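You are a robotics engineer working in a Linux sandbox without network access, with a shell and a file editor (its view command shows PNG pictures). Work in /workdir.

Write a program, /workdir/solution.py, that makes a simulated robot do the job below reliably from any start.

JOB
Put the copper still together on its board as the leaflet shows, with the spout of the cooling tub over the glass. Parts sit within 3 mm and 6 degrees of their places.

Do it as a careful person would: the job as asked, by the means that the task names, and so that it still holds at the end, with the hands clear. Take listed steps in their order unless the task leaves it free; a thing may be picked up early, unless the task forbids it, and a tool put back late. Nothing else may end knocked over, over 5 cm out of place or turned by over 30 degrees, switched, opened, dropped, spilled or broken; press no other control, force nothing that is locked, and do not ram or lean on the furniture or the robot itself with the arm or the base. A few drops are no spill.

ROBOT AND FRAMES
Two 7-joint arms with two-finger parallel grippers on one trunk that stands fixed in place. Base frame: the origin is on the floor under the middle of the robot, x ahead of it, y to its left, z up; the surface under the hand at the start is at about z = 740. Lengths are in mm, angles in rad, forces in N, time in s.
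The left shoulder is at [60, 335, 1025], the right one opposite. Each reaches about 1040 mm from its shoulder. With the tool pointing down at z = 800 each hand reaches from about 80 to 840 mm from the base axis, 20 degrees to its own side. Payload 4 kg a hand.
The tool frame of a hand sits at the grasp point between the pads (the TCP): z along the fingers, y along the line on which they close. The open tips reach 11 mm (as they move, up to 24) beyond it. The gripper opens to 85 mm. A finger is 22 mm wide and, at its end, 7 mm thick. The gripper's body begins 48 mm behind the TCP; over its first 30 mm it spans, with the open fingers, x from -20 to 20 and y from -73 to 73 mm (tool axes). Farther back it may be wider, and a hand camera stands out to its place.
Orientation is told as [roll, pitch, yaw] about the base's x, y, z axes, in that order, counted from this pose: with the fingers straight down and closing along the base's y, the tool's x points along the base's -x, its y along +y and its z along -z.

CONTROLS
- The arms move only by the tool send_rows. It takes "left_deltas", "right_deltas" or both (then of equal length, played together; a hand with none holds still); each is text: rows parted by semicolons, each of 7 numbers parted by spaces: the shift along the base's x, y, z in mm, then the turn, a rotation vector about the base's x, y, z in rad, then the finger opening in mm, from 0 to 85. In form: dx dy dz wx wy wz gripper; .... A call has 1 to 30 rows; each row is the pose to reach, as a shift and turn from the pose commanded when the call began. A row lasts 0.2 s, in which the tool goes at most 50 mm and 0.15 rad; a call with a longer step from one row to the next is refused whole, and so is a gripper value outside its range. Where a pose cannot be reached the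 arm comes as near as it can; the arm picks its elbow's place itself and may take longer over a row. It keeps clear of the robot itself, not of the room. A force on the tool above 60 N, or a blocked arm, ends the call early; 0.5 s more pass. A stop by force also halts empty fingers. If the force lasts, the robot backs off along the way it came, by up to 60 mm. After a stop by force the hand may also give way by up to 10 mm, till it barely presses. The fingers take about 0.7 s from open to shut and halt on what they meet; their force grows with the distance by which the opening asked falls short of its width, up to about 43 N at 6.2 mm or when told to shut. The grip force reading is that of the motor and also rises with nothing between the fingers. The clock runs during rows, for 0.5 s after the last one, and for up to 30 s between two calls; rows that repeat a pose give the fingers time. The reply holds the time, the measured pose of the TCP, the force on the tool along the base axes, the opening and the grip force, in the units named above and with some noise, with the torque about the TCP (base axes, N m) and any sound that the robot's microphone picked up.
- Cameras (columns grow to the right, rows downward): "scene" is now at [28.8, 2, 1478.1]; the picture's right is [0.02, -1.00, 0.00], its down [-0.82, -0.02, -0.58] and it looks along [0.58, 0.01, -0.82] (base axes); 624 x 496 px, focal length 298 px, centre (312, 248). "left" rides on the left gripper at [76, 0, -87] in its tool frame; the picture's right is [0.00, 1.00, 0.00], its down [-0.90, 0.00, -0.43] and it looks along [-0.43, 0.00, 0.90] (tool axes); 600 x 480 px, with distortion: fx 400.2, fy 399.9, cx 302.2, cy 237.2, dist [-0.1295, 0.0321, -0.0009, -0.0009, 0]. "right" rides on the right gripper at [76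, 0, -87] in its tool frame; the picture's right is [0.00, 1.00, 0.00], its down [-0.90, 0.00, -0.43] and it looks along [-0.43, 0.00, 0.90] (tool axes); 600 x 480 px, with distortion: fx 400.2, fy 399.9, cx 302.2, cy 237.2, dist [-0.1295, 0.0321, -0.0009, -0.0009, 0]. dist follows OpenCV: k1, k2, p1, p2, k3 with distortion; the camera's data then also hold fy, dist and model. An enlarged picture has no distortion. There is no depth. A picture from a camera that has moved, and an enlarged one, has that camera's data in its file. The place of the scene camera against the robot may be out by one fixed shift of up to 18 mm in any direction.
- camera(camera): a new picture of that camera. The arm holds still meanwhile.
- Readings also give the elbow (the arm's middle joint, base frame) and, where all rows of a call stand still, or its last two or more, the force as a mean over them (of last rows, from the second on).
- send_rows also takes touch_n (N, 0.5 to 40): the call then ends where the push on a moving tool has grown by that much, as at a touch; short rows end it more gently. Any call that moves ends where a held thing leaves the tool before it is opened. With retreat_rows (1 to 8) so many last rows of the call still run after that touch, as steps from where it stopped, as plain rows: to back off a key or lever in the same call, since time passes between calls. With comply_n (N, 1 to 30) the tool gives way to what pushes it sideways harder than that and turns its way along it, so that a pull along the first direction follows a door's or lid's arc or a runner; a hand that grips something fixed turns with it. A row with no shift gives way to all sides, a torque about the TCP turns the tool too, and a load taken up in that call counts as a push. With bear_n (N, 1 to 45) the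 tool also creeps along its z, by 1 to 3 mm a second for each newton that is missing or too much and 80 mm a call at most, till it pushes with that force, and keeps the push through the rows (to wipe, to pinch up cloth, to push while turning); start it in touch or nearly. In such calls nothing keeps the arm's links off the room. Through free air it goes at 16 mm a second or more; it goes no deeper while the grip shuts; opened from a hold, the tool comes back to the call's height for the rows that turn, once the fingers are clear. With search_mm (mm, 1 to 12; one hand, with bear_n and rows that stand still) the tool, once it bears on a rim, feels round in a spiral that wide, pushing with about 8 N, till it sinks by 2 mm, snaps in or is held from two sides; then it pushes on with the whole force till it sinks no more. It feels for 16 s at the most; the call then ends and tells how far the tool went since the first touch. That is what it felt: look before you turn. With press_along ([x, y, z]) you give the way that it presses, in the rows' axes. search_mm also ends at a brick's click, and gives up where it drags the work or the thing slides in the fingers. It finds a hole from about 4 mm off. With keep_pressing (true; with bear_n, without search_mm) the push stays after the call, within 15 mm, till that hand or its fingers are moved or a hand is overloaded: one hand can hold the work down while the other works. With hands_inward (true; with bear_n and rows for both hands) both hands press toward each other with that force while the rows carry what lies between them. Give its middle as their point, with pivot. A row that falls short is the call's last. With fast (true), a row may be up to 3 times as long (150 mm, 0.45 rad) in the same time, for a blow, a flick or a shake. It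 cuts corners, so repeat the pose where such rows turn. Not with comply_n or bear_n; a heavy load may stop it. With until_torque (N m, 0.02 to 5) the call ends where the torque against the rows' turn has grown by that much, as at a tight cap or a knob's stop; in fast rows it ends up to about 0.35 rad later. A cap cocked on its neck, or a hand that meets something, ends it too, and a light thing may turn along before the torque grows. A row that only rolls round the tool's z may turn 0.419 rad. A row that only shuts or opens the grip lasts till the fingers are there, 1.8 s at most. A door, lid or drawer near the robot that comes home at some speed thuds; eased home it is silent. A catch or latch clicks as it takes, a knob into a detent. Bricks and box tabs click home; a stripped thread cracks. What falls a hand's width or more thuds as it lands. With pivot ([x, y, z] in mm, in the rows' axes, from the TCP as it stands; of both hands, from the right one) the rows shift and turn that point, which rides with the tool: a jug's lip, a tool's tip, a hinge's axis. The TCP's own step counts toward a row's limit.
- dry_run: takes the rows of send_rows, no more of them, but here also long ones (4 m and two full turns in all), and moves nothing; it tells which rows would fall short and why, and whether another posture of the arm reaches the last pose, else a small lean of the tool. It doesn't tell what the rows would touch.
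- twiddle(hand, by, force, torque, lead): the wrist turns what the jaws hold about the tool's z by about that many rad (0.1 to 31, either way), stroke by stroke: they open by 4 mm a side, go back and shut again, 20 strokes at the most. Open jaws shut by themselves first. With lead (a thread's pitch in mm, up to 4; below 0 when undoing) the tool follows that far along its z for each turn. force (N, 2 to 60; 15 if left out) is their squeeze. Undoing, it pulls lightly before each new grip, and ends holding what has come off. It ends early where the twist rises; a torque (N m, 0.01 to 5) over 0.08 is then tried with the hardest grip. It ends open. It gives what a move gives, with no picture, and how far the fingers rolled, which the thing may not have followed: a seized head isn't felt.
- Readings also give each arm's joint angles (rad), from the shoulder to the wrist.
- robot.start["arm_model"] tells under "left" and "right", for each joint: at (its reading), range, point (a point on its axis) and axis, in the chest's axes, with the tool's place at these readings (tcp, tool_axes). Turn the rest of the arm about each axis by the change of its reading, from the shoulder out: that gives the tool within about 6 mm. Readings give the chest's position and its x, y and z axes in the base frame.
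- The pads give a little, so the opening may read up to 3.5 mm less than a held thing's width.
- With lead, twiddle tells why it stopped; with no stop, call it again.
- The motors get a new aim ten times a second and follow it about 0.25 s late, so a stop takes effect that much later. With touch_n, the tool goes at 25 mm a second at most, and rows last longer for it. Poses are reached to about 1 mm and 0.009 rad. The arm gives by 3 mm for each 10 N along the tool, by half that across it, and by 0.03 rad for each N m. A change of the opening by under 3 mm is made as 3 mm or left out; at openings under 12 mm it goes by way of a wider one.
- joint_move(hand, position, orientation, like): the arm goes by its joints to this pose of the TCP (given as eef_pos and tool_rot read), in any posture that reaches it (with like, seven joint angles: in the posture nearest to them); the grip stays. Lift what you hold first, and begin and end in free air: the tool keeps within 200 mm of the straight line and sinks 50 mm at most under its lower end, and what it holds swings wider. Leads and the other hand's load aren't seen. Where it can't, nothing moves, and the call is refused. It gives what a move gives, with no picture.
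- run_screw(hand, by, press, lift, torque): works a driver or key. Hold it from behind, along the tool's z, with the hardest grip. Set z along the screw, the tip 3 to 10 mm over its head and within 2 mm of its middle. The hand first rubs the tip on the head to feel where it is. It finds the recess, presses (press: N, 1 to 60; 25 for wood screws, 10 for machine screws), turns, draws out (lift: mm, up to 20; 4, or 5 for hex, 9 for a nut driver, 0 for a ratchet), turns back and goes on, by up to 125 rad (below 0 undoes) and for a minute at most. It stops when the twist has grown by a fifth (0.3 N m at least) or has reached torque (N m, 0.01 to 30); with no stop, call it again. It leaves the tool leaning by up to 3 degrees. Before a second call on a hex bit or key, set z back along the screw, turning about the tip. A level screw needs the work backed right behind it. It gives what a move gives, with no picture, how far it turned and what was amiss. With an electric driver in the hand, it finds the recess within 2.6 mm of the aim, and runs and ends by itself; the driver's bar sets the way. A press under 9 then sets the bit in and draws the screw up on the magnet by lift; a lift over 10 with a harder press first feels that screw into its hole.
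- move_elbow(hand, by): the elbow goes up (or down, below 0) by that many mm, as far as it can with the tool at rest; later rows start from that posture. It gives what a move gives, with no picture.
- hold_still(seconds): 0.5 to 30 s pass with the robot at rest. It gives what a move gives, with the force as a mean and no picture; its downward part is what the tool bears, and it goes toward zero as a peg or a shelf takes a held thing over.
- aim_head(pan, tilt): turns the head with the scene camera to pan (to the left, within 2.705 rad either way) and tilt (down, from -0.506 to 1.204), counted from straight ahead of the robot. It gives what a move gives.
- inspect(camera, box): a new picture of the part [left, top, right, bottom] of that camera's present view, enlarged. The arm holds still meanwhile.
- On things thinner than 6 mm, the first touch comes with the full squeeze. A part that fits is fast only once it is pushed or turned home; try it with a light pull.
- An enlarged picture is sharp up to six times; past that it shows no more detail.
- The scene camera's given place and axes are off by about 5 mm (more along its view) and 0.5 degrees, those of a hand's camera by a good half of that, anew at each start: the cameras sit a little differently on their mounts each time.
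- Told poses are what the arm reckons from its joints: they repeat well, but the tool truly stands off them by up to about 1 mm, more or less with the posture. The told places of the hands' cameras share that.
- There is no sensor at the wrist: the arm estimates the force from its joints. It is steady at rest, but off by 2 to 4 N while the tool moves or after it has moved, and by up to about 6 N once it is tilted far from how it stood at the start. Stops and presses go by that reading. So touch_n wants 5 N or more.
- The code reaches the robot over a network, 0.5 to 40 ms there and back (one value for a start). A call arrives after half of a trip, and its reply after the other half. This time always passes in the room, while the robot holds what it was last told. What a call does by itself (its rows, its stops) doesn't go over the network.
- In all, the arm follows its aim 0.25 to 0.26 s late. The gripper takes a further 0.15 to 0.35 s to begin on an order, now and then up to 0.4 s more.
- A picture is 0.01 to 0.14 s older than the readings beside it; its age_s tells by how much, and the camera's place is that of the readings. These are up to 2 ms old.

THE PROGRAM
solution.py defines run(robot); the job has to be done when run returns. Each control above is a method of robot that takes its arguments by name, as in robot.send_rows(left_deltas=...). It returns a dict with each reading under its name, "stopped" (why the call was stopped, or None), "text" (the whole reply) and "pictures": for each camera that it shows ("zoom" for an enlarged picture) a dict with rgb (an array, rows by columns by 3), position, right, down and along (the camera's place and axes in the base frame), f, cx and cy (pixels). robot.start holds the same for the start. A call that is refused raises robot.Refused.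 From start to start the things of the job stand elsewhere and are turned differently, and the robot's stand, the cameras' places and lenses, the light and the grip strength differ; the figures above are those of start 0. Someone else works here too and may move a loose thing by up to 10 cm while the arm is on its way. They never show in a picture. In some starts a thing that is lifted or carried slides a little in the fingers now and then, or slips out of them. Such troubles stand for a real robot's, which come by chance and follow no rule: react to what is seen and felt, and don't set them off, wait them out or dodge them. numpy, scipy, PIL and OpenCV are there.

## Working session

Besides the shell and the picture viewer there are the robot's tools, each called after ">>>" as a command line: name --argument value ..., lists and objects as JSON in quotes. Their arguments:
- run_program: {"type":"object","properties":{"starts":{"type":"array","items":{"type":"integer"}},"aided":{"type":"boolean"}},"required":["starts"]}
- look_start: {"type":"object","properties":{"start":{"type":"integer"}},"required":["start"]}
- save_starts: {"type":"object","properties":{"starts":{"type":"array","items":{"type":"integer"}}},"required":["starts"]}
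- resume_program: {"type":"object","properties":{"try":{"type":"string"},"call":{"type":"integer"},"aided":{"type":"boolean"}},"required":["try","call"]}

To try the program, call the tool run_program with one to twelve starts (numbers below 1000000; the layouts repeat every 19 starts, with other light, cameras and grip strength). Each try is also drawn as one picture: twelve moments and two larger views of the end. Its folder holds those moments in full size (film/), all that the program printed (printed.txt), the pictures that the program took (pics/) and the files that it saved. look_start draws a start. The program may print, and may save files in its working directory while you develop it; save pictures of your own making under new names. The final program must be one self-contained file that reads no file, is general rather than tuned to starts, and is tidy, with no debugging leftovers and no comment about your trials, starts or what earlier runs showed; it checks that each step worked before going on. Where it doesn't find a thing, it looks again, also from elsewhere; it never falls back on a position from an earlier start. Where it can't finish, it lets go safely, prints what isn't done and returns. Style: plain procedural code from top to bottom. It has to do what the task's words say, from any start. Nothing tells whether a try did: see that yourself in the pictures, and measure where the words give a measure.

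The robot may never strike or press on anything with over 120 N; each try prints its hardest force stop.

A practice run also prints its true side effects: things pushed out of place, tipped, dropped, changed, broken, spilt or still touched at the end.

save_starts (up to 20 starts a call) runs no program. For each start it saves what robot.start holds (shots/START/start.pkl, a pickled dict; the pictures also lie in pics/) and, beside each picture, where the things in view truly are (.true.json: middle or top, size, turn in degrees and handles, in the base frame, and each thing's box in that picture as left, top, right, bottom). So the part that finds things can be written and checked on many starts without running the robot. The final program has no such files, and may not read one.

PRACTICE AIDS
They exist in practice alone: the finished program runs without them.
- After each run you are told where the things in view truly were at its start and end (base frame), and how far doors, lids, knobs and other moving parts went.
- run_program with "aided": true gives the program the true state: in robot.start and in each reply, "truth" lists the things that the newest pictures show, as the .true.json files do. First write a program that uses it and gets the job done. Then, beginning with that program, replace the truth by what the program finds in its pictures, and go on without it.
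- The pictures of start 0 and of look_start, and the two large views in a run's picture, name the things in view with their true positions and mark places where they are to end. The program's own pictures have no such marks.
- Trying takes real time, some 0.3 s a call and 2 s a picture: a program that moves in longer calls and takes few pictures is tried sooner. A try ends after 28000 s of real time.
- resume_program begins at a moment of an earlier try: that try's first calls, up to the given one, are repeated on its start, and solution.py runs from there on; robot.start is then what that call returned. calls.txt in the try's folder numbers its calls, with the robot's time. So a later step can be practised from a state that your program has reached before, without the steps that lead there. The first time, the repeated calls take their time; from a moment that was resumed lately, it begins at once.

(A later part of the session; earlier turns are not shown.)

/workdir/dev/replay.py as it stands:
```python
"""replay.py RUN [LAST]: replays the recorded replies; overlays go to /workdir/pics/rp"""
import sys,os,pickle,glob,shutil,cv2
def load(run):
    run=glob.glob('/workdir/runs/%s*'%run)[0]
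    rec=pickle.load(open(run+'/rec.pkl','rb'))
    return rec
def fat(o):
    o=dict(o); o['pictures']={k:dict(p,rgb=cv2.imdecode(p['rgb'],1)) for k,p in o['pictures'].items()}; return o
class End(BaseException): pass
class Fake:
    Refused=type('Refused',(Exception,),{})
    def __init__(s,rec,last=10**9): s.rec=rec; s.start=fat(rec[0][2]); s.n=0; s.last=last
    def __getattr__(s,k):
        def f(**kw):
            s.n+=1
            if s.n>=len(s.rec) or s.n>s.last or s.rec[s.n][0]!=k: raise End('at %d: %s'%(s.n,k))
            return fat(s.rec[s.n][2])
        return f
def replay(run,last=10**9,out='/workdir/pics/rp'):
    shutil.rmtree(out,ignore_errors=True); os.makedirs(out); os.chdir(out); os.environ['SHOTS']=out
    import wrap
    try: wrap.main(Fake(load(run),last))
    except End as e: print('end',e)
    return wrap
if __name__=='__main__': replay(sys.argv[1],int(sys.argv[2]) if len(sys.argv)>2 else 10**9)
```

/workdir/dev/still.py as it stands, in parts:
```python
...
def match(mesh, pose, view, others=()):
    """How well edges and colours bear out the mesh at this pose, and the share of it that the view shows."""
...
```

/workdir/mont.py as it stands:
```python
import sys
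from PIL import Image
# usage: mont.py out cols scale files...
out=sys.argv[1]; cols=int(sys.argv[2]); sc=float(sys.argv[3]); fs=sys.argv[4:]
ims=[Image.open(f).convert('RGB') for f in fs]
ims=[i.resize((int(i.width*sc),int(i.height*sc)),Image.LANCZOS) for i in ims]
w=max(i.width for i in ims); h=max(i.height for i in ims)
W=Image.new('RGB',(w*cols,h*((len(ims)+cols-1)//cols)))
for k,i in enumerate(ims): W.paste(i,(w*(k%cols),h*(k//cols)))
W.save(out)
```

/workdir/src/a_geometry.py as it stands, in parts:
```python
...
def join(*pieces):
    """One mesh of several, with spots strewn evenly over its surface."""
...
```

>>> run_program --starts '[38,39,42,44,45,46,47,48,49,50,51,52]' --aided true

```text
start 38: the program did not end by itself; ended at 48 s after 34 calls; force stops 0; side effects: none; picture: runs/017_start38/film.png
truly, at the start (base frame, mm): still board middle [496.0, 104.0, 753.0], turned -93.0 degrees; spirit burner middle [401.0, 508.0, 758.0], turned 161.0 degrees; iron tripod middle [492.0, 380.0, 767.0], turned -53.0 degrees; iron tripod middle [380.0, -398.0, 767.0], turned 60.0 degrees; copper boiler middle [660.0, 401.0, 783.0], turned -79.0 degrees; brass sieve middle [666.0, 172.0, 759.0], turned -4.0 degrees; onion head middle [686.0, 51.0, 777.0], turned 86.0 degrees; tasting glass middle [473.0, -140.0, 762.0], turned 116.0 degrees; cooling tub middle [733.0, -125.0, 781.0], turned 87.0 degrees; copper coil middle [542.0, -287.0, 792.0], turned -63.0 degrees; swan neck middle [377.0, -2.0, 799.0], turned -89.0 degrees; dial thermometer middle [354.0, 219.0, 754.0], turned 68.0 degrees; pipe rest middle [377.0, -2.0, 768.0], turned -89.0 degrees; thermometer rest middle [380.0, -160.0, 749.0], turned -90.0 degrees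; leaflet middle [889.0, 279.0, 873.0], turned -87.0 degrees
truly, at the end (base frame, mm): still board middle [496.0, 104.0, 753.0], turned -93.0 degrees; spirit burner middle [401.0, 508.0, 758.0], turned 161.0 degrees; iron tripod middle [492.0, 380.0, 767.0], turned -53.0 degrees; iron tripod middle [380.0, -398.0, 767.0], turned 60.0 degrees; copper boiler middle [660.0, 401.0, 783.0], turned -79.0 degrees; brass sieve middle [666.0, 172.0, 759.0], turned -4.0 degrees; onion head middle [686.0, 51.0, 777.0], turned 86.0 degrees; tasting glass middle [473.0, -140.0, 762.0], turned 116.0 degrees; cooling tub middle [733.0, -125.0, 781.0], turned 87.0 degrees; copper coil middle [542.0, -287.0, 792.0], turned -63.0 degrees; swan neck middle [377.0, -2.0, 799.0], turned -89.0 degrees; dial thermometer middle [354.0, 219.0, 754.0], turned 68.0 degrees; pipe rest middle [377.0, -2.0, 768.0], turned -89.0 degrees; thermometer rest middle [380.0, -160.0, 749.0], turned -90.0 degrees

start 39: the simulator could not run this start; take another

start 42: the program did not end by itself; ended at 66 s after 47 calls; force stops 0; side effects: none; picture: runs/017_start42/film.png
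truly, at the start (base frame, mm): still board middle [471.0, 8.0, 753.0], turned -88.0 degrees; spirit burner middle [322.0, 420.0, 758.0], turned -154.0 degrees; iron tripod middle [368.0, 283.0, 767.0], turned -20.0 degrees; iron tripod middle [398.0, -284.0, 767.0], turned -162.0 degrees; copper boiler middle [467.0, 425.0, 783.0], turned 88.0 degrees; brass sieve middle [340.0, 168.0, 759.0], turned -160.0 degrees; onion head middle [558.0, 252.0, 777.0], turned -73.0 degrees; tasting glass middle [547.0, -404.0, 762.0], turned -103.0 degrees; cooling tub middle [742.0, -342.0, 781.0], turned 2.0 degrees; copper coil middle [597.0, -238.0, 792.0], turned -65.0 degrees; swan neck middle [325.0, -7.0, 799.0], turned -89.0 degrees; dial thermometer middle [620.0, -112.0, 754.0], turned -35.0 degrees; thermometer rest middle [330.0, -160.0, 749.0], turned -90.0 degrees; pipe rest middle [325.0, -7.0, 768.0], turned -89.0 degrees
truly, at the end (base frame, mm): still board middle [471.0, 8.0, 753.0], turned -88.0 degrees; spirit burner middle [322.0, 420.0, 758.0], turned -154.0 degrees; iron tripod middle [368.0, 283.0, 767.0], turned -20.0 degrees; iron tripod middle [398.0, -284.0, 767.0], turned -162.0 degrees; copper boiler middle [467.0, 425.0, 783.0], turned 88.0 degrees; brass sieve middle [340.0, 168.0, 759.0], turned -160.0 degrees; onion head middle [558.0, 252.0, 777.0], turned -73.0 degrees; tasting glass middle [547.0, -404.0, 762.0], turned -103.0 degrees; cooling tub middle [742.0, -342.0, 781.0], turned 2.0 degrees; copper coil middle [597.0, -238.0, 792.0], turned -65.0 degrees; swan neck middle [325.0, -7.0, 799.0], turned -89.0 degrees; dial thermometer middle [620.0, -112.0, 754.0], turned -35.0 degrees; pipe rest middle [325.0, -7.0, 768.0],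 turned -89.0 degrees; thermometer rest middle [330.0, -160.0, 749.0], turned -90.0 degrees

start 44: the simulator could not run this start; take another

start 45: the program ran to its end; ended at 655 s after 429 calls; force stops 0; side effects: none; picture: runs/017_start45/film.png
truly, at the start (base frame, mm): still board middle [449.0, -120.0, 753.0], turned 89.0 degrees; spirit burner middle [400.0, 361.0, 758.0], turned 158.0 degrees; iron tripod middle [372.0, 240.0, 767.0], turned -95.0 degrees; iron tripod middle [407.0, -395.0, 767.0], turned 86.0 degrees; copper boiler middle [549.0, 234.0, 783.0], turned 75.0 degrees; brass sieve middle [454.0, 119.0, 759.0], turned -2.0 degrees; onion head middle [602.0, 1.0, 777.0], turned 82.0 degrees; tasting glass middle [443.0, -529.0, 762.0], turned 136.0 degrees; cooling tub middle [714.0, -421.0, 781.0], turned 137.0 degrees; copper coil middle [610.0, -125.0, 792.0], turned 109.0 degrees; swan neck middle [309.0, -20.0, 799.0], turned -98.0 degrees; dial thermometer middle [316.0, -363.0, 754.0], turned 34.0 degrees; pipe rest middle [309.0, -20.0, 768.0], turned -98.0 degrees; thermometer rest middle [330.0, -260.0, 749.0], turned -90.0 degrees; cider bottle middle [880.0, -520.0, 890.0], turned -133.0 degrees
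truly, at the end (base frame, mm): still board middle [449.0, -120.0, 753.0], turned 89.0 degrees; spirit burner middle [449.0, -215.0, 776.0], turned 171.0 degrees; iron tripod middle [444.0, -215.0, 785.0], turned 179.0 degrees; iron tripod middle [447.0, -63.0, 785.0], turned 149.0 degrees; copper boiler middle [448.0, -216.0, 847.0], turned 28.0 degrees; brass sieve middle [448.0, -215.0, 892.0], turned -33.0 degrees; onion head middle [449.0, -215.0, 917.0], turned 67.0 degrees; tasting glass middle [450.0, 13.0, 780.0], turned -150.0 degrees; cooling tub middle [451.0, -51.0, 845.0], turned 89.0 degrees; copper coil middle [452.0, -65.0, 868.0], turned 89.0 degrees; swan neck middle [451.0, -141.0, 957.0], turned 89.0 degrees; dial thermometer middle [451.0, -190.0, 1009.0], turned 89.0 degrees

start 46: the program ran to its end; ended at 635 s after 436 calls; force stops 0; side effects: none; picture: runs/017_start46/film.png
truly, at the start (base frame, mm): still board middle [453.0, 2.0, 753.0], turned -92.0 degrees; spirit burner middle [437.0, 250.0, 758.0], turned 83.0 degrees; iron tripod middle [311.0, 324.0, 767.0], turned -171.0 degrees; iron tripod middle [351.0, -278.0, 767.0], turned 104.0 degrees; copper boiler middle [473.0, 463.0, 783.0], turned 109.0 degrees; brass sieve middle [592.0, 50.0, 759.0], turned -165.0 degrees; onion head middle [613.0, -128.0, 777.0], turned -74.0 degrees; tasting glass middle [416.0, -408.0, 762.0], turned -7.0 degrees; cooling tub middle [607.0, -400.0, 781.0], turned -156.0 degrees; copper coil middle [576.0, -255.0, 792.0], turned 103.0 degrees; swan neck middle [339.0, 38.0, 799.0], turned -90.0 degrees; dial thermometer middle [430.0, -503.0, 754.0], turned 47.0 degrees; pipe rest middle [339.0, 38.0,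 768.0], turned -90.0 degrees; thermometer rest middle [330.0, -160.0, 749.0], turned -90.0 degrees; cider bottle middle [880.0, -420.0, 890.0], turned -133.0 degrees; cider bottle middle [850.0, -530.0, 890.0], turned -129.0 degrees
truly, at the end (base frame, mm): still board middle [453.0, 2.0, 753.0], turned -92.0 degrees; spirit burner middle [458.0, 97.0, 776.0], turned 63.0 degrees; iron tripod middle [455.0, 94.0, 785.0], turned -122.0 degrees; iron tripod middle [451.0, -49.0, 785.0], turned 88.0 degrees; copper boiler middle [457.0, 97.0, 847.0], turned 61.0 degrees; brass sieve middle [458.0, 96.0, 892.0], turned -154.0 degrees; onion head middle [458.0, 96.0, 917.0], turned -48.0 degrees; tasting glass middle [447.0, -130.0, 780.0], turned -40.0 degrees; cooling tub middle [450.0, -66.0, 845.0], turned -93.0 degrees; copper coil middle [451.0, -52.0, 868.0], turned -93.0 degrees; swan neck middle [454.0, 22.0, 957.0], turned -93.0 degrees; dial thermometer middle [457.0, 71.0, 1009.0], turned -95.0 degrees

start 47: the program ran to its end; ended at 614 s after 426 calls; force stops 0; side effects: none; picture: runs/017_start47/film.png
truly, at the start (base frame, mm): still board middle [415.0, -14.0, 753.0], turned -90.0 degrees; spirit burner middle [340.0, 441.0, 758.0], turned -91.0 degrees; iron tripod middle [369.0, 235.0, 767.0], turned 10.0 degrees; iron tripod middle [347.0, -473.0, 767.0], turned 77.0 degrees; copper boiler middle [535.0, 361.0, 783.0], turned -160.0 degrees; brass sieve middle [358.0, 351.0, 759.0], turned 64.0 degrees; onion head middle [579.0, 185.0, 777.0], turned -100.0 degrees; tasting glass middle [300.0, -286.0, 762.0], turned 123.0 degrees; cooling tub middle [516.0, -536.0, 781.0], turned -75.0 degrees; copper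 coil middle [562.0, -169.0, 792.0], turned -100.0 degrees; swan neck middle [273.0, -49.0, 799.0], turned -93.0 degrees; dial thermometer middle [536.0, -266.0, 754.0], turned -85.0 degrees; leaflet middle [766.0, 244.0, 873.0], turned -91.0 degrees; thermometer rest middle [280.0, -210.0, 749.0], turned -90.0 degrees; cider bottle middle [830.0, -470.0, 890.0], turned -133.0 degrees; pipe rest middle [273.0, -49.0, 768.0], turned -93.0 degrees
truly, at the end (base frame, mm): still board middle [415.0, -14.0, 753.0], turned -90.0 degrees; iron tripod middle [419.0, 80.0, 785.0], turned -1.0 degrees; iron tripod middle [414.0, -65.0, 785.0], turned 90.0 degrees; copper boiler middle [415.0, 81.0, 847.0], turned 155.0 degrees; onion head middle [415.0, 81.0, 917.0], turned -115.0 degrees; tasting glass middle [414.0, -148.0, 780.0], turned 140.0 degrees; cooling tub middle [414.0, -82.0, 845.0], turned -90.0 degrees; copper coil middle [415.0, -69.0, 868.0], turned -89.0 degrees; swan neck middle [415.0, 6.0, 957.0], turned -90.0 degrees; dial thermometer middle [416.0, 55.0, 1009.0], turned -90.0 degrees

start 48: the program ran to its end; ended at 609 s after 420 calls; force stops 0; side effects: none; picture: runs/017_start48/film.png
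truly, at the start (base frame, mm): still board middle [448.0, 132.0, 753.0], turned -88.0 degrees; spirit burner middle [418.0, 588.0, 758.0], turned -101.0 degrees; iron tripod middle [350.0, 384.0, 767.0], turned -156.0 degrees; iron tripod middle [412.0, -185.0, 767.0], turned 152.0 degrees; copper boiler middle [552.0, 566.0, 783.0], turned -141.0 degrees; brass sieve middle [376.0, 506.0, 759.0], turned -124.0 degrees; onion head middle [595.0, 308.0, 777.0], turned 112.0 degrees; tasting glass middle [513.0, -344.0, 762.0], turned -61.0 degrees; cooling tub middle [571.0, -162.0, 781.0], turned 96.0 degrees; copper coil middle [630.0, 52.0, 792.0], turned -175.0 degrees; swan neck middle [307.0, 127.0, 799.0], turned -97.0 degrees; dial thermometer middle [291.0, -239.0, 754.0], turned -105.0 degrees; thermometer rest middle [330.0, -60.0, 749.0], turned -90.0 degrees; leaflet middle [800.0, 420.0, 873.0], turned -87.0 degrees; pipe rest middle [307.0, 127.0, 768.0], turned -97.0 degrees; cider bottle middle [880.0, -320.0, 890.0], turned -133.0 degrees
truly, at the end (base frame, mm): still board middle [448.0, 132.0, 753.0], turned -88.0 degrees; spirit burner middle [445.0, 227.0, 776.0], turned -160.0 degrees; iron tripod middle [447.0, 76.0, 785.0], turned -147.0 degrees; iron tripod middle [443.0, 224.0, 785.0], turned -119.0 degrees; copper boiler middle [445.0, 227.0, 847.0], turned 175.0 degrees; brass sieve middle [445.0, 227.0, 892.0], turned -167.0 degrees; onion head middle [445.0, 228.0, 917.0], turned 100.0 degrees; tasting glass middle [454.0, 0.0, 780.0], turned -13.0 degrees; cooling tub middle [450.0, 65.0, 845.0], turned -89.0 degrees; copper coil middle [451.0, 79.0, 868.0], turned -89.0 degrees; swan neck middle [448.0, 153.0, 957.0], turned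 -88.0 degrees; dial thermometer middle [446.0, 201.0, 1009.0], turned -87.0 degrees

start 49: the program ran to its end; ended at 394 s after 246 calls; force stops 0; side effects: none; picture: runs/017_start49/film.png
truly, at the start (base frame, mm): still board middle [412.0, -16.0, 753.0], turned -89.0 degrees; spirit burner middle [342.0, 413.0, 758.0], turned 75.0 degrees; iron tripod middle [274.0, 238.0, 767.0], turned 83.0 degrees; iron tripod middle [419.0, -345.0, 767.0], turned -88.0 degrees; copper boiler middle [450.0, 400.0, 783.0], turned 180.0 degrees; brass sieve middle [272.0, 98.0, 759.0], turned 152.0 degrees; onion head middle [548.0, 81.0, 777.0], turned -113.0 degrees; tasting glass middle [398.0, -571.0, 762.0], turned -15.0 degrees; cooling tub middle [611.0, -366.0, 781.0], turned -16.0 degrees; copper coil middle [599.0, -88.0, 792.0], turned -52.0 degrees; swan neck middle [287.0, -55.0, 799.0], turned -85.0 degrees; dial thermometer middle [504.0, -290.0, 754.0], turned 167.0 degrees; leaflet middle [753.0, 263.0, 873.0], turned -91.0 degrees; cider bottle middle [830.0, -470.0, 890.0], turned -133.0 degrees; thermometer rest middle [280.0, -210.0, 749.0], turned -90.0 degrees; pipe rest middle [287.0, -55.0, 768.0], turned -85.0 degrees
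truly, at the end (base frame, mm): still board middle [412.0, -16.0, 753.0], turned -89.0 degrees; iron tripod middle [413.0, -67.0, 785.0], turned 91.0 degrees; iron tripod middle [414.0, 78.0, 785.0], turned 1.0 degrees; copper boiler middle [410.0, 78.0, 847.0], turned 138.0 degrees; brass sieve middle [271.0, 97.0, 759.0], turned 154.0 degrees; onion head middle [548.0, 81.0, 777.0], turned -113.0 degrees; tasting glass middle [398.0, -571.0, 762.0], turned -15.0 degrees; cooling tub middle [611.0, -366.0, 781.0], turned -16.0 degrees; copper coil middle [599.0, -88.0, 792.0], turned -52.0 degrees; swan neck middle [287.0, -55.0, 799.0], turned -85.0 degrees; dial thermometer middle [504.0, -290.0, 754.0], turned 167.0 degrees

start 50: the program did not end by itself; ended at 18 s after 18 calls; force stops 0; side effects: none; picture: runs/017_start50/film.png
truly, at the start (base frame, mm): still board middle [511.0, 73.0, 753.0], turned -94.0 degrees; spirit burner middle [630.0, 300.0, 758.0], turned 81.0 degrees; iron tripod middle [388.0, 336.0, 767.0], turned 72.0 degrees; iron tripod middle [493.0, -207.0, 767.0], turned 5.0 degrees; copper boiler middle [517.0, 503.0, 783.0], turned 25.0 degrees; brass sieve middle [665.0, 201.0, 759.0], turned -146.0 degrees; onion head middle [662.0, 55.0, 777.0], turned 9.0 degrees; tasting glass middle [477.0, -375.0, 762.0], turned 81.0 degrees; cooling tub middle [609.0, -383.0, 781.0], turned 83.0 degrees; copper coil middle [639.0, -204.0, 792.0], turned -6.0 degrees; swan neck middle [348.0, 36.0, 799.0], turned -89.0 degrees; dial thermometer middle [658.0, -50.0, 754.0], turned 26.0 degrees; pipe rest middle [348.0, 36.0, 768.0], turned -89.0 degrees; thermometer rest middle [380.0, -110.0, 749.0],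 turned -90.0 degrees; leaflet middle [865.0, 278.0, 873.0], turned -86.0 degrees; cider bottle middle [930.0, -370.0, 890.0], turned -133.0 degrees
truly, at the end (base frame, mm): still board middle [511.0, 73.0, 753.0], turned -94.0 degrees; spirit burner middle [630.0, 300.0, 758.0], turned 81.0 degrees; iron tripod middle [388.0, 336.0, 767.0], turned 72.0 degrees; iron tripod middle [493.0, -207.0, 767.0], turned 5.0 degrees; copper boiler middle [517.0, 503.0, 783.0], turned 25.0 degrees; brass sieve middle [665.0, 201.0, 759.0], turned -146.0 degrees; onion head middle [662.0, 55.0, 777.0], turned 9.0 degrees; tasting glass middle [477.0, -375.0, 762.0], turned 81.0 degrees; cooling tub middle [609.0, -383.0, 781.0], turned 83.0 degrees; copper coil middle [639.0, -204.0, 792.0], turned -6.0 degrees; swan neck middle [348.0, 36.0, 799.0], turned -89.0 degrees; dial thermometer middle [658.0, -50.0, 754.0], turned 26.0 degrees

start 51: the program ran to its end; ended at 643 s after 432 calls; force stops 0; side effects: none; picture: runs/017_start51/film.png
truly, at the start (base frame, mm): still board middle [404.0, 39.0, 753.0], turned -88.0 degrees; spirit burner middle [433.0, 401.0, 758.0], turned -36.0 degrees; iron tripod middle [304.0, 344.0, 767.0], turned 2.0 degrees; iron tripod middle [320.0, -241.0, 767.0], turned -167.0 degrees; copper boiler middle [461.0, 571.0, 783.0], turned -37.0 degrees; brass sieve middle [249.0, 213.0, 759.0], turned 161.0 degrees; onion head middle [585.0, 158.0, 777.0], turned -146.0 degrees; tasting glass middle [353.0, -371.0, 762.0], turned 43.0 degrees; cooling tub middle [542.0, -292.0, 781.0], turned 71.0 degrees; copper coil middle [582.0, -114.0, 792.0], turned 142.0 degrees; swan neck middle [277.0,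 67.0, 799.0], turned -87.0 degrees; dial thermometer middle [242.0, -111.0, 754.0], turned -101.0 degrees; leaflet middle [789.0, 315.0, 873.0], turned -89.0 degrees; thermometer rest middle [280.0, -110.0, 749.0], turned -90.0 degrees; pipe rest middle [277.0, 67.0, 768.0], turned -87.0 degrees; cider bottle middle [830.0, -370.0, 890.0], turned -133.0 degrees
truly, at the end (base frame, mm): still board middle [404.0, 39.0, 753.0], turned -88.0 degrees; spirit burner middle [401.0, 134.0, 776.0], turned -78.0 degrees; iron tripod middle [409.0, -18.0, 785.0], turned -28.0 degrees; iron tripod middle [399.0, 131.0, 785.0], turned -118.0 degrees; copper boiler middle [401.0, 133.0, 847.0], turned -94.0 degrees; onion head middle [402.0, 134.0, 917.0], turned -157.0 degrees; tasting glass middle [408.0, -93.0, 780.0], turned -28.0 degrees; cooling tub middle [406.0, -30.0, 845.0], turned -89.0 degrees; copper coil middle [406.0, -15.0, 868.0], turned -87.0 degrees; swan neck middle [404.0, 59.0, 957.0], turned -88.0 degrees; dial thermometer middle [403.0, 108.0, 1009.0], turned -86.0 degrees

start 52: the program ran to its end; ended at 349 s after 199 calls; force stops 0; side effects: still tripod is still touched; picture: runs/017_start52/film.png
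truly, at the start (base frame, mm): still board middle [430.0, -65.0, 753.0], turned 91.0 degrees; spirit burner middle [569.0, 95.0, 758.0], turned -64.0 degrees; iron tripod middle [344.0, 216.0, 767.0], turned -105.0 degrees; iron tripod middle [311.0, -412.0, 767.0], turned 136.0 degrees; copper boiler middle [444.0, 376.0, 783.0], turned -89.0 degrees; brass sieve middle [230.0, 163.0, 759.0], turned 14.0 degrees; onion head middle [489.0, 188.0, 777.0], turned -71.0 degrees; tasting glass middle [513.0, -325.0, 762.0], turned 77.0 degrees; cooling tub middle [351.0, -606.0, 781.0], turned 78.0 degrees; copper coil middle [642.0, -237.0, 792.0], turned 117.0 degrees; swan neck middle [269.0, -52.0, 799.0], turned -82.0 degrees; dial thermometer middle [242.0, -193.0, 754.0], turned -104.0 degrees; cider bottle middle [830.0, -520.0, 890.0], turned -133.0 degrees; cider bottle middle [800.0, -630.0, 890.0], turned -129.0 degrees; pipe rest middle [269.0, -52.0, 768.0], turned -82.0 degrees; leaflet middle [755.0, 238.0, 873.0], turned -91.0 degrees
truly, at the end (base frame, mm): still board middle [430.0, -65.0, 753.0], turned 91.0 degrees; spirit burner middle [433.0, -160.0, 776.0], turned -92.0 degrees; iron tripod middle [429.0, -159.0, 785.0], turned -178.0 degrees; iron tripod middle [217.0, -744.0, 1063.0], turned 162.0 degrees; copper boiler middle [444.0, 376.0, 783.0], turned -89.0 degrees; brass sieve middle [230.0, 163.0, 759.0], turned 14.0 degrees; onion head middle [489.0, 188.0, 777.0], turned -71.0 degrees; tasting glass middle [513.0, -325.0, 762.0], turned 77.0 degrees; cooling tub middle [351.0, -606.0, 781.0], turned 78.0 degrees; copper coil middle [642.0, -237.0, 792.0], turned 117.0 degrees; swan neck middle [269.0, -52.0, 799.0], turned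 -82.0 degrees; dial thermometer middle [242.0, -193.0, 754.0], turned -104.0 degrees
```

```bash
cd /workdir; grep -H "PRINT\|DROP\|Error\|Trouble" runs/017_*/log.txt | cut -c6-330
```

```text
017_start46/log.txt:#416 PRINT the thermometer is not seen in the fingers
017_start49/log.txt:#131 PRINT the tripod 2 is not where it was
017_start49/log.txt:#218 PRINT the sieve slipped out of the fingers
017_start49/log.txt:DROP sieve [272.1, 96.7, 778.8] [{'name': 'brass sieve', 'centre': [271.0, 97.0, 759.0], 'size': [49.0, 49.0, 38.0], 'yaw': 154.0, 'tilt': 0, 'foot_top_z': [740.0, 778.0]}]
017_start49/log.txt:#246 PRINT not done sieve
017_start52/log.txt:#116 PRINT the tripod 1 did not go in
017_start52/log.txt:#159 PRINT the tripod 2 did not go in
017_start52/log.txt:#171 PRINT the tripod 2 did not go in
017_start52/log.txt:#183 PRINT the tripod 2 did not go in
017_start52/log.txt:#195 PRINT the tripod 2 did not go in
017_start52/log.txt:#196 PRINT not done tripod 2
```

```bash
cd /workdir; dmesg 2>/dev/null | tail -3; cat /sys/fs/cgroup/memory.events /sys/fs/cgroup/memory.peak 2>/dev/null; cat runs/017_start38/printed.txt | tail -3; tail -qn1 runs/017_*/log.txt | cut -c1-100; awk '/PLAN tripod 1/{p=1} p' runs/017_start52/log.txt | cut -c1-180 | grep -E '^#|touch|hand ' | head -32
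```

```text
  #33 l 8 rows [-5.1, 5.3, -0.0] -> [466.1, 125.3, 916.9] [0.0, -0.0, -1.84] w85.1 F[-2.0, -3.0, -1.
#53 track board right True 0.54 ([706.5, 55.4, 740.0], [0.0, 0.0, 91.8]) ([-2.5, -2.6, -0.0], -0.0)
  #46 pause ([445.4, -9.1, 917.6], 85.3, [-0.8, -0.9, -0.8])
#53 track board right True 0.65 ([413.8, -50.9, 740.0], [-0.0, -0.0, -90.0]) ([-1.2, 0.1, -0.0], 0.0
real 1659 s
real 1647 s
real 1610 s
real 1609 s
real 1324 s
#18 seek boiler scene True 0.60 ([522.4, 495.1, 740.0], [0.0, 0.0, 1.2])
real 1666 s
real 1262 s
#87 PLAN tripod 1 right cost 0.1 lean -0.00 roll [0.4, -0.3] span [610.0, 431.0]
#95 track tripod 1 right True 0.72 ([344.6, 220.1, 740.0], [-0.0, -0.0, 14.7]) ([-0.3, 0.6, 0.0], 120.0)
  #97 r 10 rows [-0.0, 0.1, -45.5] {'touch_n': 8}-> [300.0, 219.9, 797.5] [0.0, -0.0, -1.57] w25.8 F[0.0, 1.0, 4.0] 
#99 track tripod 1 right True 0.70 ([344.7, 219.8, 740.0], [-0.0, -0.0, 14.8]) ([-0.2, 0.3, 0.0], 120.0)
   hand [0.74, 0.73] slid ([0.5, 0.2, -0.3], [0.1, -0.1, 1.4]) true ([-4.7, 43.8, 31.4], 55.0)
#106 inhand tripod 1 0.73 change ([0.3, 0.2, -0.0], [-0.0, -0.0, 1.3]) pose ([344.2, 218.9, 759.7], [-0.1, 0.1, 13.5]) ([0.1, 0.4, 0.7], 121.0)
   hand [0.48, 0.48] slid ([-0.1, -0.1, -0.4], [0.1, -0.2, 0.1]) true ([-4.0, 43.6, 30.7], 54.0)
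#110 inhand tripod 1 0.48 change ([-0.2, -0.1, -0.1], [-0.0, -0.0, 0.1]) pose ([431.1, -161.5, 786.1], [-0.2, -0.2, -58.5]) ([-0.5, -0.6, 0.1], 120.0)
#112 still 0.61 change ([1.5, -0.8, -0.0], [-0.0, 0.0, -0.1]) ([-0.1, 0.2, -0.0], 0.0)
  #116 r 7 rows [-0.0, 0.1, -13.5] {'touch_n': 12}-> [420.1, -117.0, 821.0] [0.0, 0.0, -2.84] w7.2 F[2.0, -1.0, 1.0] stopped in row 7 (right hand): the force on the tool changed by
#116 PRINT the tripod 1 did not go in
   hand [0.42, 0.5] slid ([-1.3, -0.5, -0.0], [0.1, -1.3, -2.8]) true ([-4.5, 43.6, 30.9], 57.0)
#122 inhand tripod 1 0.50 change ([-1.3, -0.5, -0.0], [0.1, -1.3, -2.8]) pose ([430.8, -159.7, 785.3], [-1.4, 0.8, -55.3]) ([-0.8, -0.0, 2.3], 120.0)
#124 still 0.61 change ([0.1, 0.0, -0.0], [-0.0, 0.0, 0.0]) ([-0.1, 0.3, -0.0], 0.0)
  #128 r 7 rows [0.1, -0.0, -13.4] {'touch_n': 12}-> [420.9, -116.2, 816.1] [0.0, 0.02, -2.87] w7.2 F[-1.0, 0.0, 5.0] 
#134 PLACED tripod 1 0.53 off ([0.2, 0.3, 0.6], [-0.2, -0.1, -149.7]) ([-0.6, -0.6, 0.6], 120.0)
#134 PLAN tripod 2 right cost 0.4 lean -0.15 roll [-0.3, -0.9] span [338.0, 565.0]
#138 track tripod 2 right True 0.34 ([313.2, -414.8, 740.0], [0.0, 0.0, 3.4]) ([-0.4, -0.3, 0.0], -133.0)
  #140 r 10 rows [-0.0, -0.0, -45.4] {'touch_n': 8}-> [343.7, -381.5, 798.0] [-0.0, -0.15, 2.42] w26.2 F[0.0, 0.0, 2.0] 
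#142 track tripod 2 right True 0.35 ([313.3, -414.7, 740.0], [-0.0, 0.0, 2.8]) ([-0.3, -0.2, 0.0], -133.0)
   hand [0.48, 0.48] slid ([-0.3, -0.5, -0.5], [-0.0, -0.0, 0.9]) true ([-0.2, 44.4, 31.7], 54.0)
#149 inhand tripod 2 0.48 change ([-0.4, -0.4, -0.1], [-0.2, 0.0, 0.9]) pose ([312.7, -414.4, 760.2], [-0.2, 0.2, 2.0]) ([-0.9, 0.1, 0.2], -133.0)
   hand [0.45, 0.44] slid ([0.3, -0.0, -0.5], [0.3, -0.2, 0.1]) true ([-0.1, 44.1, 31.8], 55.0)
#153 inhand tripod 2 0.44 change ([0.1, 0.0, -0.1], [0.1, -0.0, -0.2]) pose ([428.8, -9.4, 785.2], [0.1, -0.3, 31.5]) ([-0.6, -0.4, 1.2], -132.0)
#155 still 0.45 change ([-0.2, 0.7, 0.0], [-0.0, 0.0, -0.0]) ([-0.8, 0.0, -0.0], 0.0)
  #159 r 7 rows [0.1, 0.1, -13.4] {'touch_n': 12}-> [440.0, 34.2, 824.4] [0.0, -0.15, 2.92] w8.0 F[-1.0, 0.0, 2.0] stopped in row 7 (right hand): the force on the tool changed by a
#159 PRINT the tripod 2 did not go in
   hand [0.43, 0.44] slid ([0.0, -0.1, -0.8], [-0.0, -0.2, 0.4]) true ([-0.9, 43.9, 32.0], 55.0)
#165 inhand tripod 2 0.44 change ([-0.2, 0.0, -0.1], [-0.4, -0.0, 0.3]) pose ([428.0, -10.1, 785.8], [-0.0, 0.4, 31.3]) ([-0.5, -1.2, 0.8], -133.0)
#167 still 0.48 change ([-0.0, 0.1, 0.0], [-0.0, 0.0, 0.0]) ([-0.9, 0.0, -0.0], 0.0)
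  #171 r 7 rows [0.1, 0.1, -13.4] {'touch_n': 12}-> [439.8, 33.8, 824.5] [-0.01, -0.16, 2.92] w8.0 F[-1.0, 1.0, 4.0] stopped in row 7 (right hand): the force on the tool changed by
#171 PRINT the tripod 2 did not go in
```

```bash
cd /workdir; cat > dev/hs.py <<'E'
import sys,re,glob,ast,numpy as np
for f in sorted(sum([glob.glob('/workdir/runs/%s*/log.txt'%a) for a in sys.argv[1:]],[])):
    L=open(f).read().split('\n'); prev=None; out=[]
    for a,b in zip(L,L[1:]):
        if a.startswith('   hand'):
            m=re.match(r'   hand (\[.*?\]) slid (\(.*?\)) true (.*)',a); sc,sl,tr=map(ast.literal_eval,m.groups()); n=re.match(r'#(\d+) inhand (\D+\d?) \d',b)
            if not n or not tr: continue
            name=n.group(2).strip()
            d=np.round(np.array(tr[0])-prev[1],0) if prev and prev[0]==name else None
            if (d is not None and np.abs(d).max()>1.6) or sc[1]>1.12*sc[0] or np.abs(sl[0]).max()>2 or abs(sl[1][1])>1.5 or max(sc)<0.35: out.append('  #%s %s %s slid %s %s truechange %s h%s'%(n.group(1),name,sc,sl[0],sl[1],d,tr[1]))
            prev=name,np.array(tr[0])
    print(f[14:26]); print('\n'.join(out))
E
python dev/hs.py 017_start4[5-9] 017_start5[12]; grep -A12 'PLAN sieve' runs/017_start49/log.txt | tail -3 | cut -c1-200; grep -B3 'PRINT the sieve' runs/017_start49/log.txt | cut -c1-250
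```

```text
017_start45/
  #277 glass [0.28, 0.28] slid [-0.6, 0.1, -0.4] [0.2, -0.1, -0.0] truechange [-1. -1. -0.] h44.0
  #374 neck [0.41, 0.71] slid [1.5, 0.9, -2.9] [0.4, 0.1, -0.2] truechange None h101.0
  #410 thermometer [0.53, 0.67] slid [1.7, 1.6, -1.5] [0.1, -1.1, -0.2] truechange None h28.0
  #415 thermometer [0.29, 0.31] slid [-1.6, 0.0, 1.0] [-0.1, 1.2, 0.0] truechange [ 0.  0. -0.] h29.0
017_start46/
  #147 tripod 2 [0.26, 0.38] slid [-2.5, -0.3, 1.7] [0.4, -0.2, -2.5] truechange [-1.  0.  3.] h57.0
  #375 neck [0.65, 0.77] slid [0.8, -0.2, -2.1] [-0.2, 0.1, 1.0] truechange None h102.0
  #416 thermometer [0.22, 0.22] slid [0.2, -0.5, 0.7] [-0.1, 0.6, 0.0] truechange [0. 0. 1.] h28.0
  #421 thermometer [0.27, 0.26] slid [0.2, -0.9, 0.3] [-0.0, 0.7, 0.1] truechange [-0.  0. -0.] h28.0
017_start47/
  #344 coil [0.36, 0.57] slid [0.5, 0.1, 6.6] [-0.1, -0.0, -0.1] truechange [0. 1. 8.] h104.0
  #375 neck [0.37, 0.61] slid [0.5, -0.0, 3.6] [0.7, -1.8, -0.4] truechange [-0. -0.  5.] h105.0
  #406 thermometer [0.48, 0.6] slid [1.5, -0.4, -1.3] [0.0, -2.4, 0.0] truechange None h28.0
017_start48/
  #105 tripod 1 [0.48, 0.54] slid [-1.3, -0.4, 0.2] [-0.5, -0.0, 3.0] truechange [ 0. -1.  1.] h55.0
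  #194 sieve [0.54, 0.61] slid [0.5, -0.4, -2.0] [0.3, 0.3, -0.1] truechange None h39.0
  #338 coil [0.51, 0.53] slid [-0.1, -0.9, -0.9] [0.1, -0.3, 0.3] truechange [-2. -0. -0.] h104.0
  #365 neck [0.69, 0.76] slid [1.4, 1.2, -2.1] [0.4, -0.9, -0.1] truechange None h102.0
  #370 neck [0.5, 0.52] slid [4.6, -0.5, -2.4] [0.1, -3.1, 0.3] truechange [-0.  0. -0.] h101.0
  #406 thermometer [0.25, 0.26] slid [0.8, 0.0, -1.4] [0.3, -0.6, -0.0] truechange [ 0.  0. -0.] h28.0
017_start49/
  #156 tripod 2 [0.43, 0.55] slid [3.1, 0.2, 0.9] [0.5, -0.1, 3.1] truechange [1. 0. 1.] h56.0
017_start51/
  #375 neck [0.6, 0.73] slid [1.0, 0.7, -2.3] [0.2, 0.0, -1.1] truechange None h102.0
  #414 thermometer [0.51, 0.65] slid [1.9, -0.5, -2.0] [0.2, -1.5, 0.0] truechange None h28.0
017_start52/
  #122 tripod 1 [0.42, 0.5] slid [-1.3, -0.5, -0.0] [0.1, -1.3, -2.8] truechange [-0.  0.  0.] h57.0
  #214 r 1 rows [0.4, -0.1, -0.1] -> [270.8, 97.1, 787.1] [0.0, -0.0, -1.05] w31.1 F[0.0, -1.0, 0.0] 
  #215 pause ([270.8, 97.1, 787.1], 31.1, [0.3, -1.1, -0.1])
  #216 r 1 rows [0.0, 0.0, 0.0] -> [271.8, 97.1, 787.0] [0.0, -0.0, -1.05] w12.8 F[1.0, -1.0, 0.0] 
  #216 r 1 rows [0.0, 0.0, 0.0] -> [271.8, 97.1, 787.0] [0.0, -0.0, -1.05] w12.8 F[1.0, -1.0, 0.0] 
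  #217 pause ([271.8, 97.1, 787.0], 12.8, [0.9, -0.8, -0.2])
  #218 r 5 rows [0.0, 0.0, 20.0] -> [271.6, 96.5, 807.1] [0.0, -0.0, -1.05] w0.0 F[-2.0, -1.0, 2.0] stopped in row 5 (right hand): the held thing left the tool; the commanded pose is now the measured one
#218 PRINT the sieve slipped out of the fingers
```

```bash
cd /workdir; grep -h "track board\|seek board\|^mounts" runs/016_start43/log.txt | cut -c1-260; grep -h "^mounts" runs/01[67]_*/log.txt | cut -c8-230; cd dev; export OMP_NUM_THREADS=1; /usr/bin/time -v python replay.py 016_start43 100 2>&1 | grep "Maximum res\|Elapsed" || python - <<'E'
import replay,resource
replay.replay('016_start43',100); print(resource.getrusage(0).ru_maxrss/1e3)
E
cd /workdir/pics/rp; python /workdir/mont.py ../m.png 4 0.66 00[2-5]*track_board*
```

```text
#18 seek board scene True 0.61 ([468.6, 81.4, 740.0], [0.0, 0.0, -89.0])
#22 track board left True 0.61 ([473.4, 82.9, 740.0], [-0.0, 0.0, -88.7]) ([1.4, 2.9, 0.0], 0.0)
#26 track board left True 0.64 ([469.8, 82.8, 740.0], [-0.0, 0.0, -88.6]) ([-2.2, 2.8, 0.0], 0.0)
#30 track board left True 0.54 ([469.3, 78.1, 740.0], [-0.0, 0.0, -88.6]) ([-2.7, -1.9, 0.0], 0.0)
#34 track board left True 0.63 ([472.1, 76.8, 740.0], [-0.0, 0.0, -88.7]) ([0.1, -3.2, 0.0], 0.0)
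#42 track board right True 0.65 ([472.6, 82.5, 740.0], [-0.0, 0.0, -88.9]) ([0.6, 2.5, 0.0], 0.0)
#46 track board right True 0.73 ([475.6, 81.7, 740.0], [-0.0, 0.0, -88.8]) ([3.6, 1.7, 0.0], 0.0)
#50 track board right True 0.55 ([475.2, 76.5, 740.0], [-0.0, 0.0, -88.9]) ([3.2, -3.5, 0.0], 0.0)
#54 track board right True 0.63 ([471.4, 76.2, 740.0], [-0.0, 0.0, -88.7]) ([-0.6, -3.8, 0.0], 0.0)
mounts {'scene': ([6.7, 4.8, 14.7], [0.6, -0.5, -1.0]), 'left': ([-2.0, -1.7, 0.1], [0.3, 0.3, -1.2]), 'right': ([-4.0, 2.3, -0.3], [-0.0, 0.4, -1.5])} board ([472.2, 80.4, 740.0], [-0.0, 0.0, -87.4])
{'scene': ([5.8, 16.6, -0.7], [0.3, 0.2, 0.1]), 'left': ([-0.7, 2.2, -4.3], [0.1, 0.0, 0.2]), 'right': ([-0.9, 2.2, -6.4], [0.3, 0.1, 0.0])} board ([495.4, 103.5, 740.0], [0.0, -0.0, -93.1])
{'scene': ([-1.5, 3.7, 2.0], [0.7, -0.4, -0.4]), 'left': ([-1.0, -3.0, -0.1], [-0.1, -0.2, -0.4]), 'right': ([-1.7, 3.7, -0.2], [0.2, 0.1, -0.6])} board ([709.2, 58.3, 740.0], [0.0, 0.0, 92.3])
{'scene': ([0.9, 8.4, 5.0], [0.5, -0.8, -0.9]), 'left': ([-3.9, -0.4, 4.8], [0.2, 0.4, -0.9]), 'right': ([-0.6, 1.1, 5.6], [0.1, 0.3, -1.0])} board ([397.5, -41.2, 740.0], [0.0, 0.0, -87.0])
{'scene': ([11.6, 4.7, 3.9], [0.4, 0.2, 0.2]), 'left': ([0.1, 0.6, 0.2], [-0.4, -0.2, 0.3]), 'right': ([-0.4, -1.7, -1.2], [-0.2, -0.3, 0.6])} board ([475.9, 2.1, 740.0], [-0.0, 0.0, 95.9])
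{'scene': ([-10.5, 8.0, -10.0], [0.7, 0.3, 0.4]), 'left': ([2.8, -1.3, 3.0], [0.1, -0.1, 0.2]), 'right': ([-0.7, 0.1, -5.6], [-0.0, -0.2, 0.1])} board ([471.4, 8.3, 740.0], [-0.0, 0.0, -88.3])
{'scene': ([6.7, 4.8, 14.7], [0.6, -0.5, -1.0]), 'left': ([-2.0, -1.7, 0.1], [0.3, 0.3, -1.2]), 'right': ([-4.0, 2.3, -0.3], [-0.0, 0.4, -1.5])} board ([472.2, 80.4, 740.0], [-0.0, 0.0, -87.4])
{'scene': ([6.4, 0.1, -0.1], [0.5, 0.1, 0.1]), 'left': ([3.2, 1.2, -3.7], [0.3, -0.0, 0.3]), 'right': ([0.6, -1.0, 2.2], [-0.0, -0.3, 0.1])} board ([449.8, -120.5, 740.0], [0.0, 0.0, 89.1])
{'scene': ([-0.3, 7.1, 1.8], [0.3, 0.8, 1.2]), 'left': ([0.1, -2.3, -1.9], [-0.1, -0.6, 1.3]), 'right': ([1.3, -0.8, -0.8], [0.0, -0.2, 1.4])} board ([453.5, 1.8, 740.0], [-0.0, 0.0, -93.7])
{'scene': ([1.7, 6.7, -4.2], [0.5, -0.8, -1.3]), 'left': ([-1.4, -0.3, 1.0], [-0.2, 0.5, -1.2]), 'right': ([-3.3, 0.8, 4.9], [0.3, 0.6, -0.9])} board ([414.4, -13.6, 740.0], [-0.0, 0.0, -89.1])
{'scene': ([-10.2, -1.6, -7.6], [0.5, -0.1, -0.3]), 'left': ([-2.2, 1.7, 4.1], [-0.0, -0.1, -0.3]), 'right': ([-2.8, 0.3, 3.9], [0.4, 0.4, -0.2])} board ([448.1, 133.3, 740.0], [-0.0, 0.0, -87.4])
{'scene': ([-0.6, 19.8, -15.0], [0.3, 0.4, 0.8]), 'left': ([-0.8, -1.2, -0.7], [0.1, -0.4, 1.0]), 'right': ([-0.6, -5.9, 3.6], [-0.0, -0.3, 0.7])} board ([411.5, -17.1, 740.0], [-0.0, 0.0, -89.7])
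{'scene': ([-7.7, 1.0, 5.0], [0.3, -0.9, -1.4]), 'left': ([-1.6, 0.1, 2.4], [0.1, 0.6, -0.9]), 'right': ([-3.0, 2.0, -1.7], [0.1, 0.6, -0.8])} board ([404.2, 39.6, 740.0], [-0.0, -0.0, -86.8])
{'scene': ([-4.8, 7.2, -5.0], [0.5, -0.0, 0.0]), 'left': ([-3.3, 2.1, -0.5], [-0.8, -0.0, -0.5]), 'right': ([-1.5, 0.1, -2.3], [-0.0, -0.2, 0.2])} board ([429.6, -65.4, 740.0], [-0.0, -0.0, 91.5])Traceback (most recent call last):
  File "<stdin>", line 2, in <module>
  File "/workdir/dev/replay.py", line 21, in replay
    import wrap
ModuleNotFoundError: No module named 'wrap'
Traceback (most recent call last):
  File "/workdir/mont.py", line 5, in <module>
    ims=[Image.open(f).convert('RGB') for f in fs]
         ~~~~~~~~~~^^^
FileNotFoundError: [Errno 2] No such file or directory: '00[2-5]*track_board*'
```

```bash
cd /workdir/dev; export OMP_NUM_THREADS=1; cat > t8.py <<'E'
import sys,resource; sys.path.insert(0,'/workdir/dev')
import replay
replay.replay(sys.argv[1],int(sys.argv[2])); print(resource.getrusage(0).ru_maxrss/1e3)
E
python t8.py 017_start45 1000; cd /workdir/pics/rp; ls *thermo* *glass* *tub* *coil* | tr '\n' ' '; python /workdir/mont.py ../m.png 4 0.66 $(ls *track_thermo*| grep -v '^005' | sed -n '2,4p') $(ls *inhand_thermo* | tail -1) *placed_thermo* $(ls *track_tub* | sed -n 2p) $(ls *inhand_tub* | tail -1) *placed_tub* $(ls *track_coil* | sed -n 2p) *placed_coil* $(ls *inhand_glass* | tail -1) *placed_glass*
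```

```text
667.024
0055_track_coil.png 0055_track_glass.png 0055_track_thermometer.png 0055_track_thermometer_rest.png 0055_track_tub.png 0260_track_glass.png 0264_track_glass.png 0271_inhand_glass.png 0277_inhand_glass.png 0289_placed_glass.png 0293_track_tub.png 0297_track_tub.png 0301_track_tub.png 0308_inhand_tub.png 0312_inhand_tub.png 0324_placed_tub.png 0328_track_coil.png 0332_track_coil.png 0336_track_coil.png 0343_inhand_coil.png 0347_inhand_coil.png 0359_placed_coil.png 0395_track_thermometer.png 0399_track_thermometer.png 0403_track_thermometer.png 0410_inhand_thermometer.png 0415_inhand_thermometer.png 0427_placed_thermometer.png 
```

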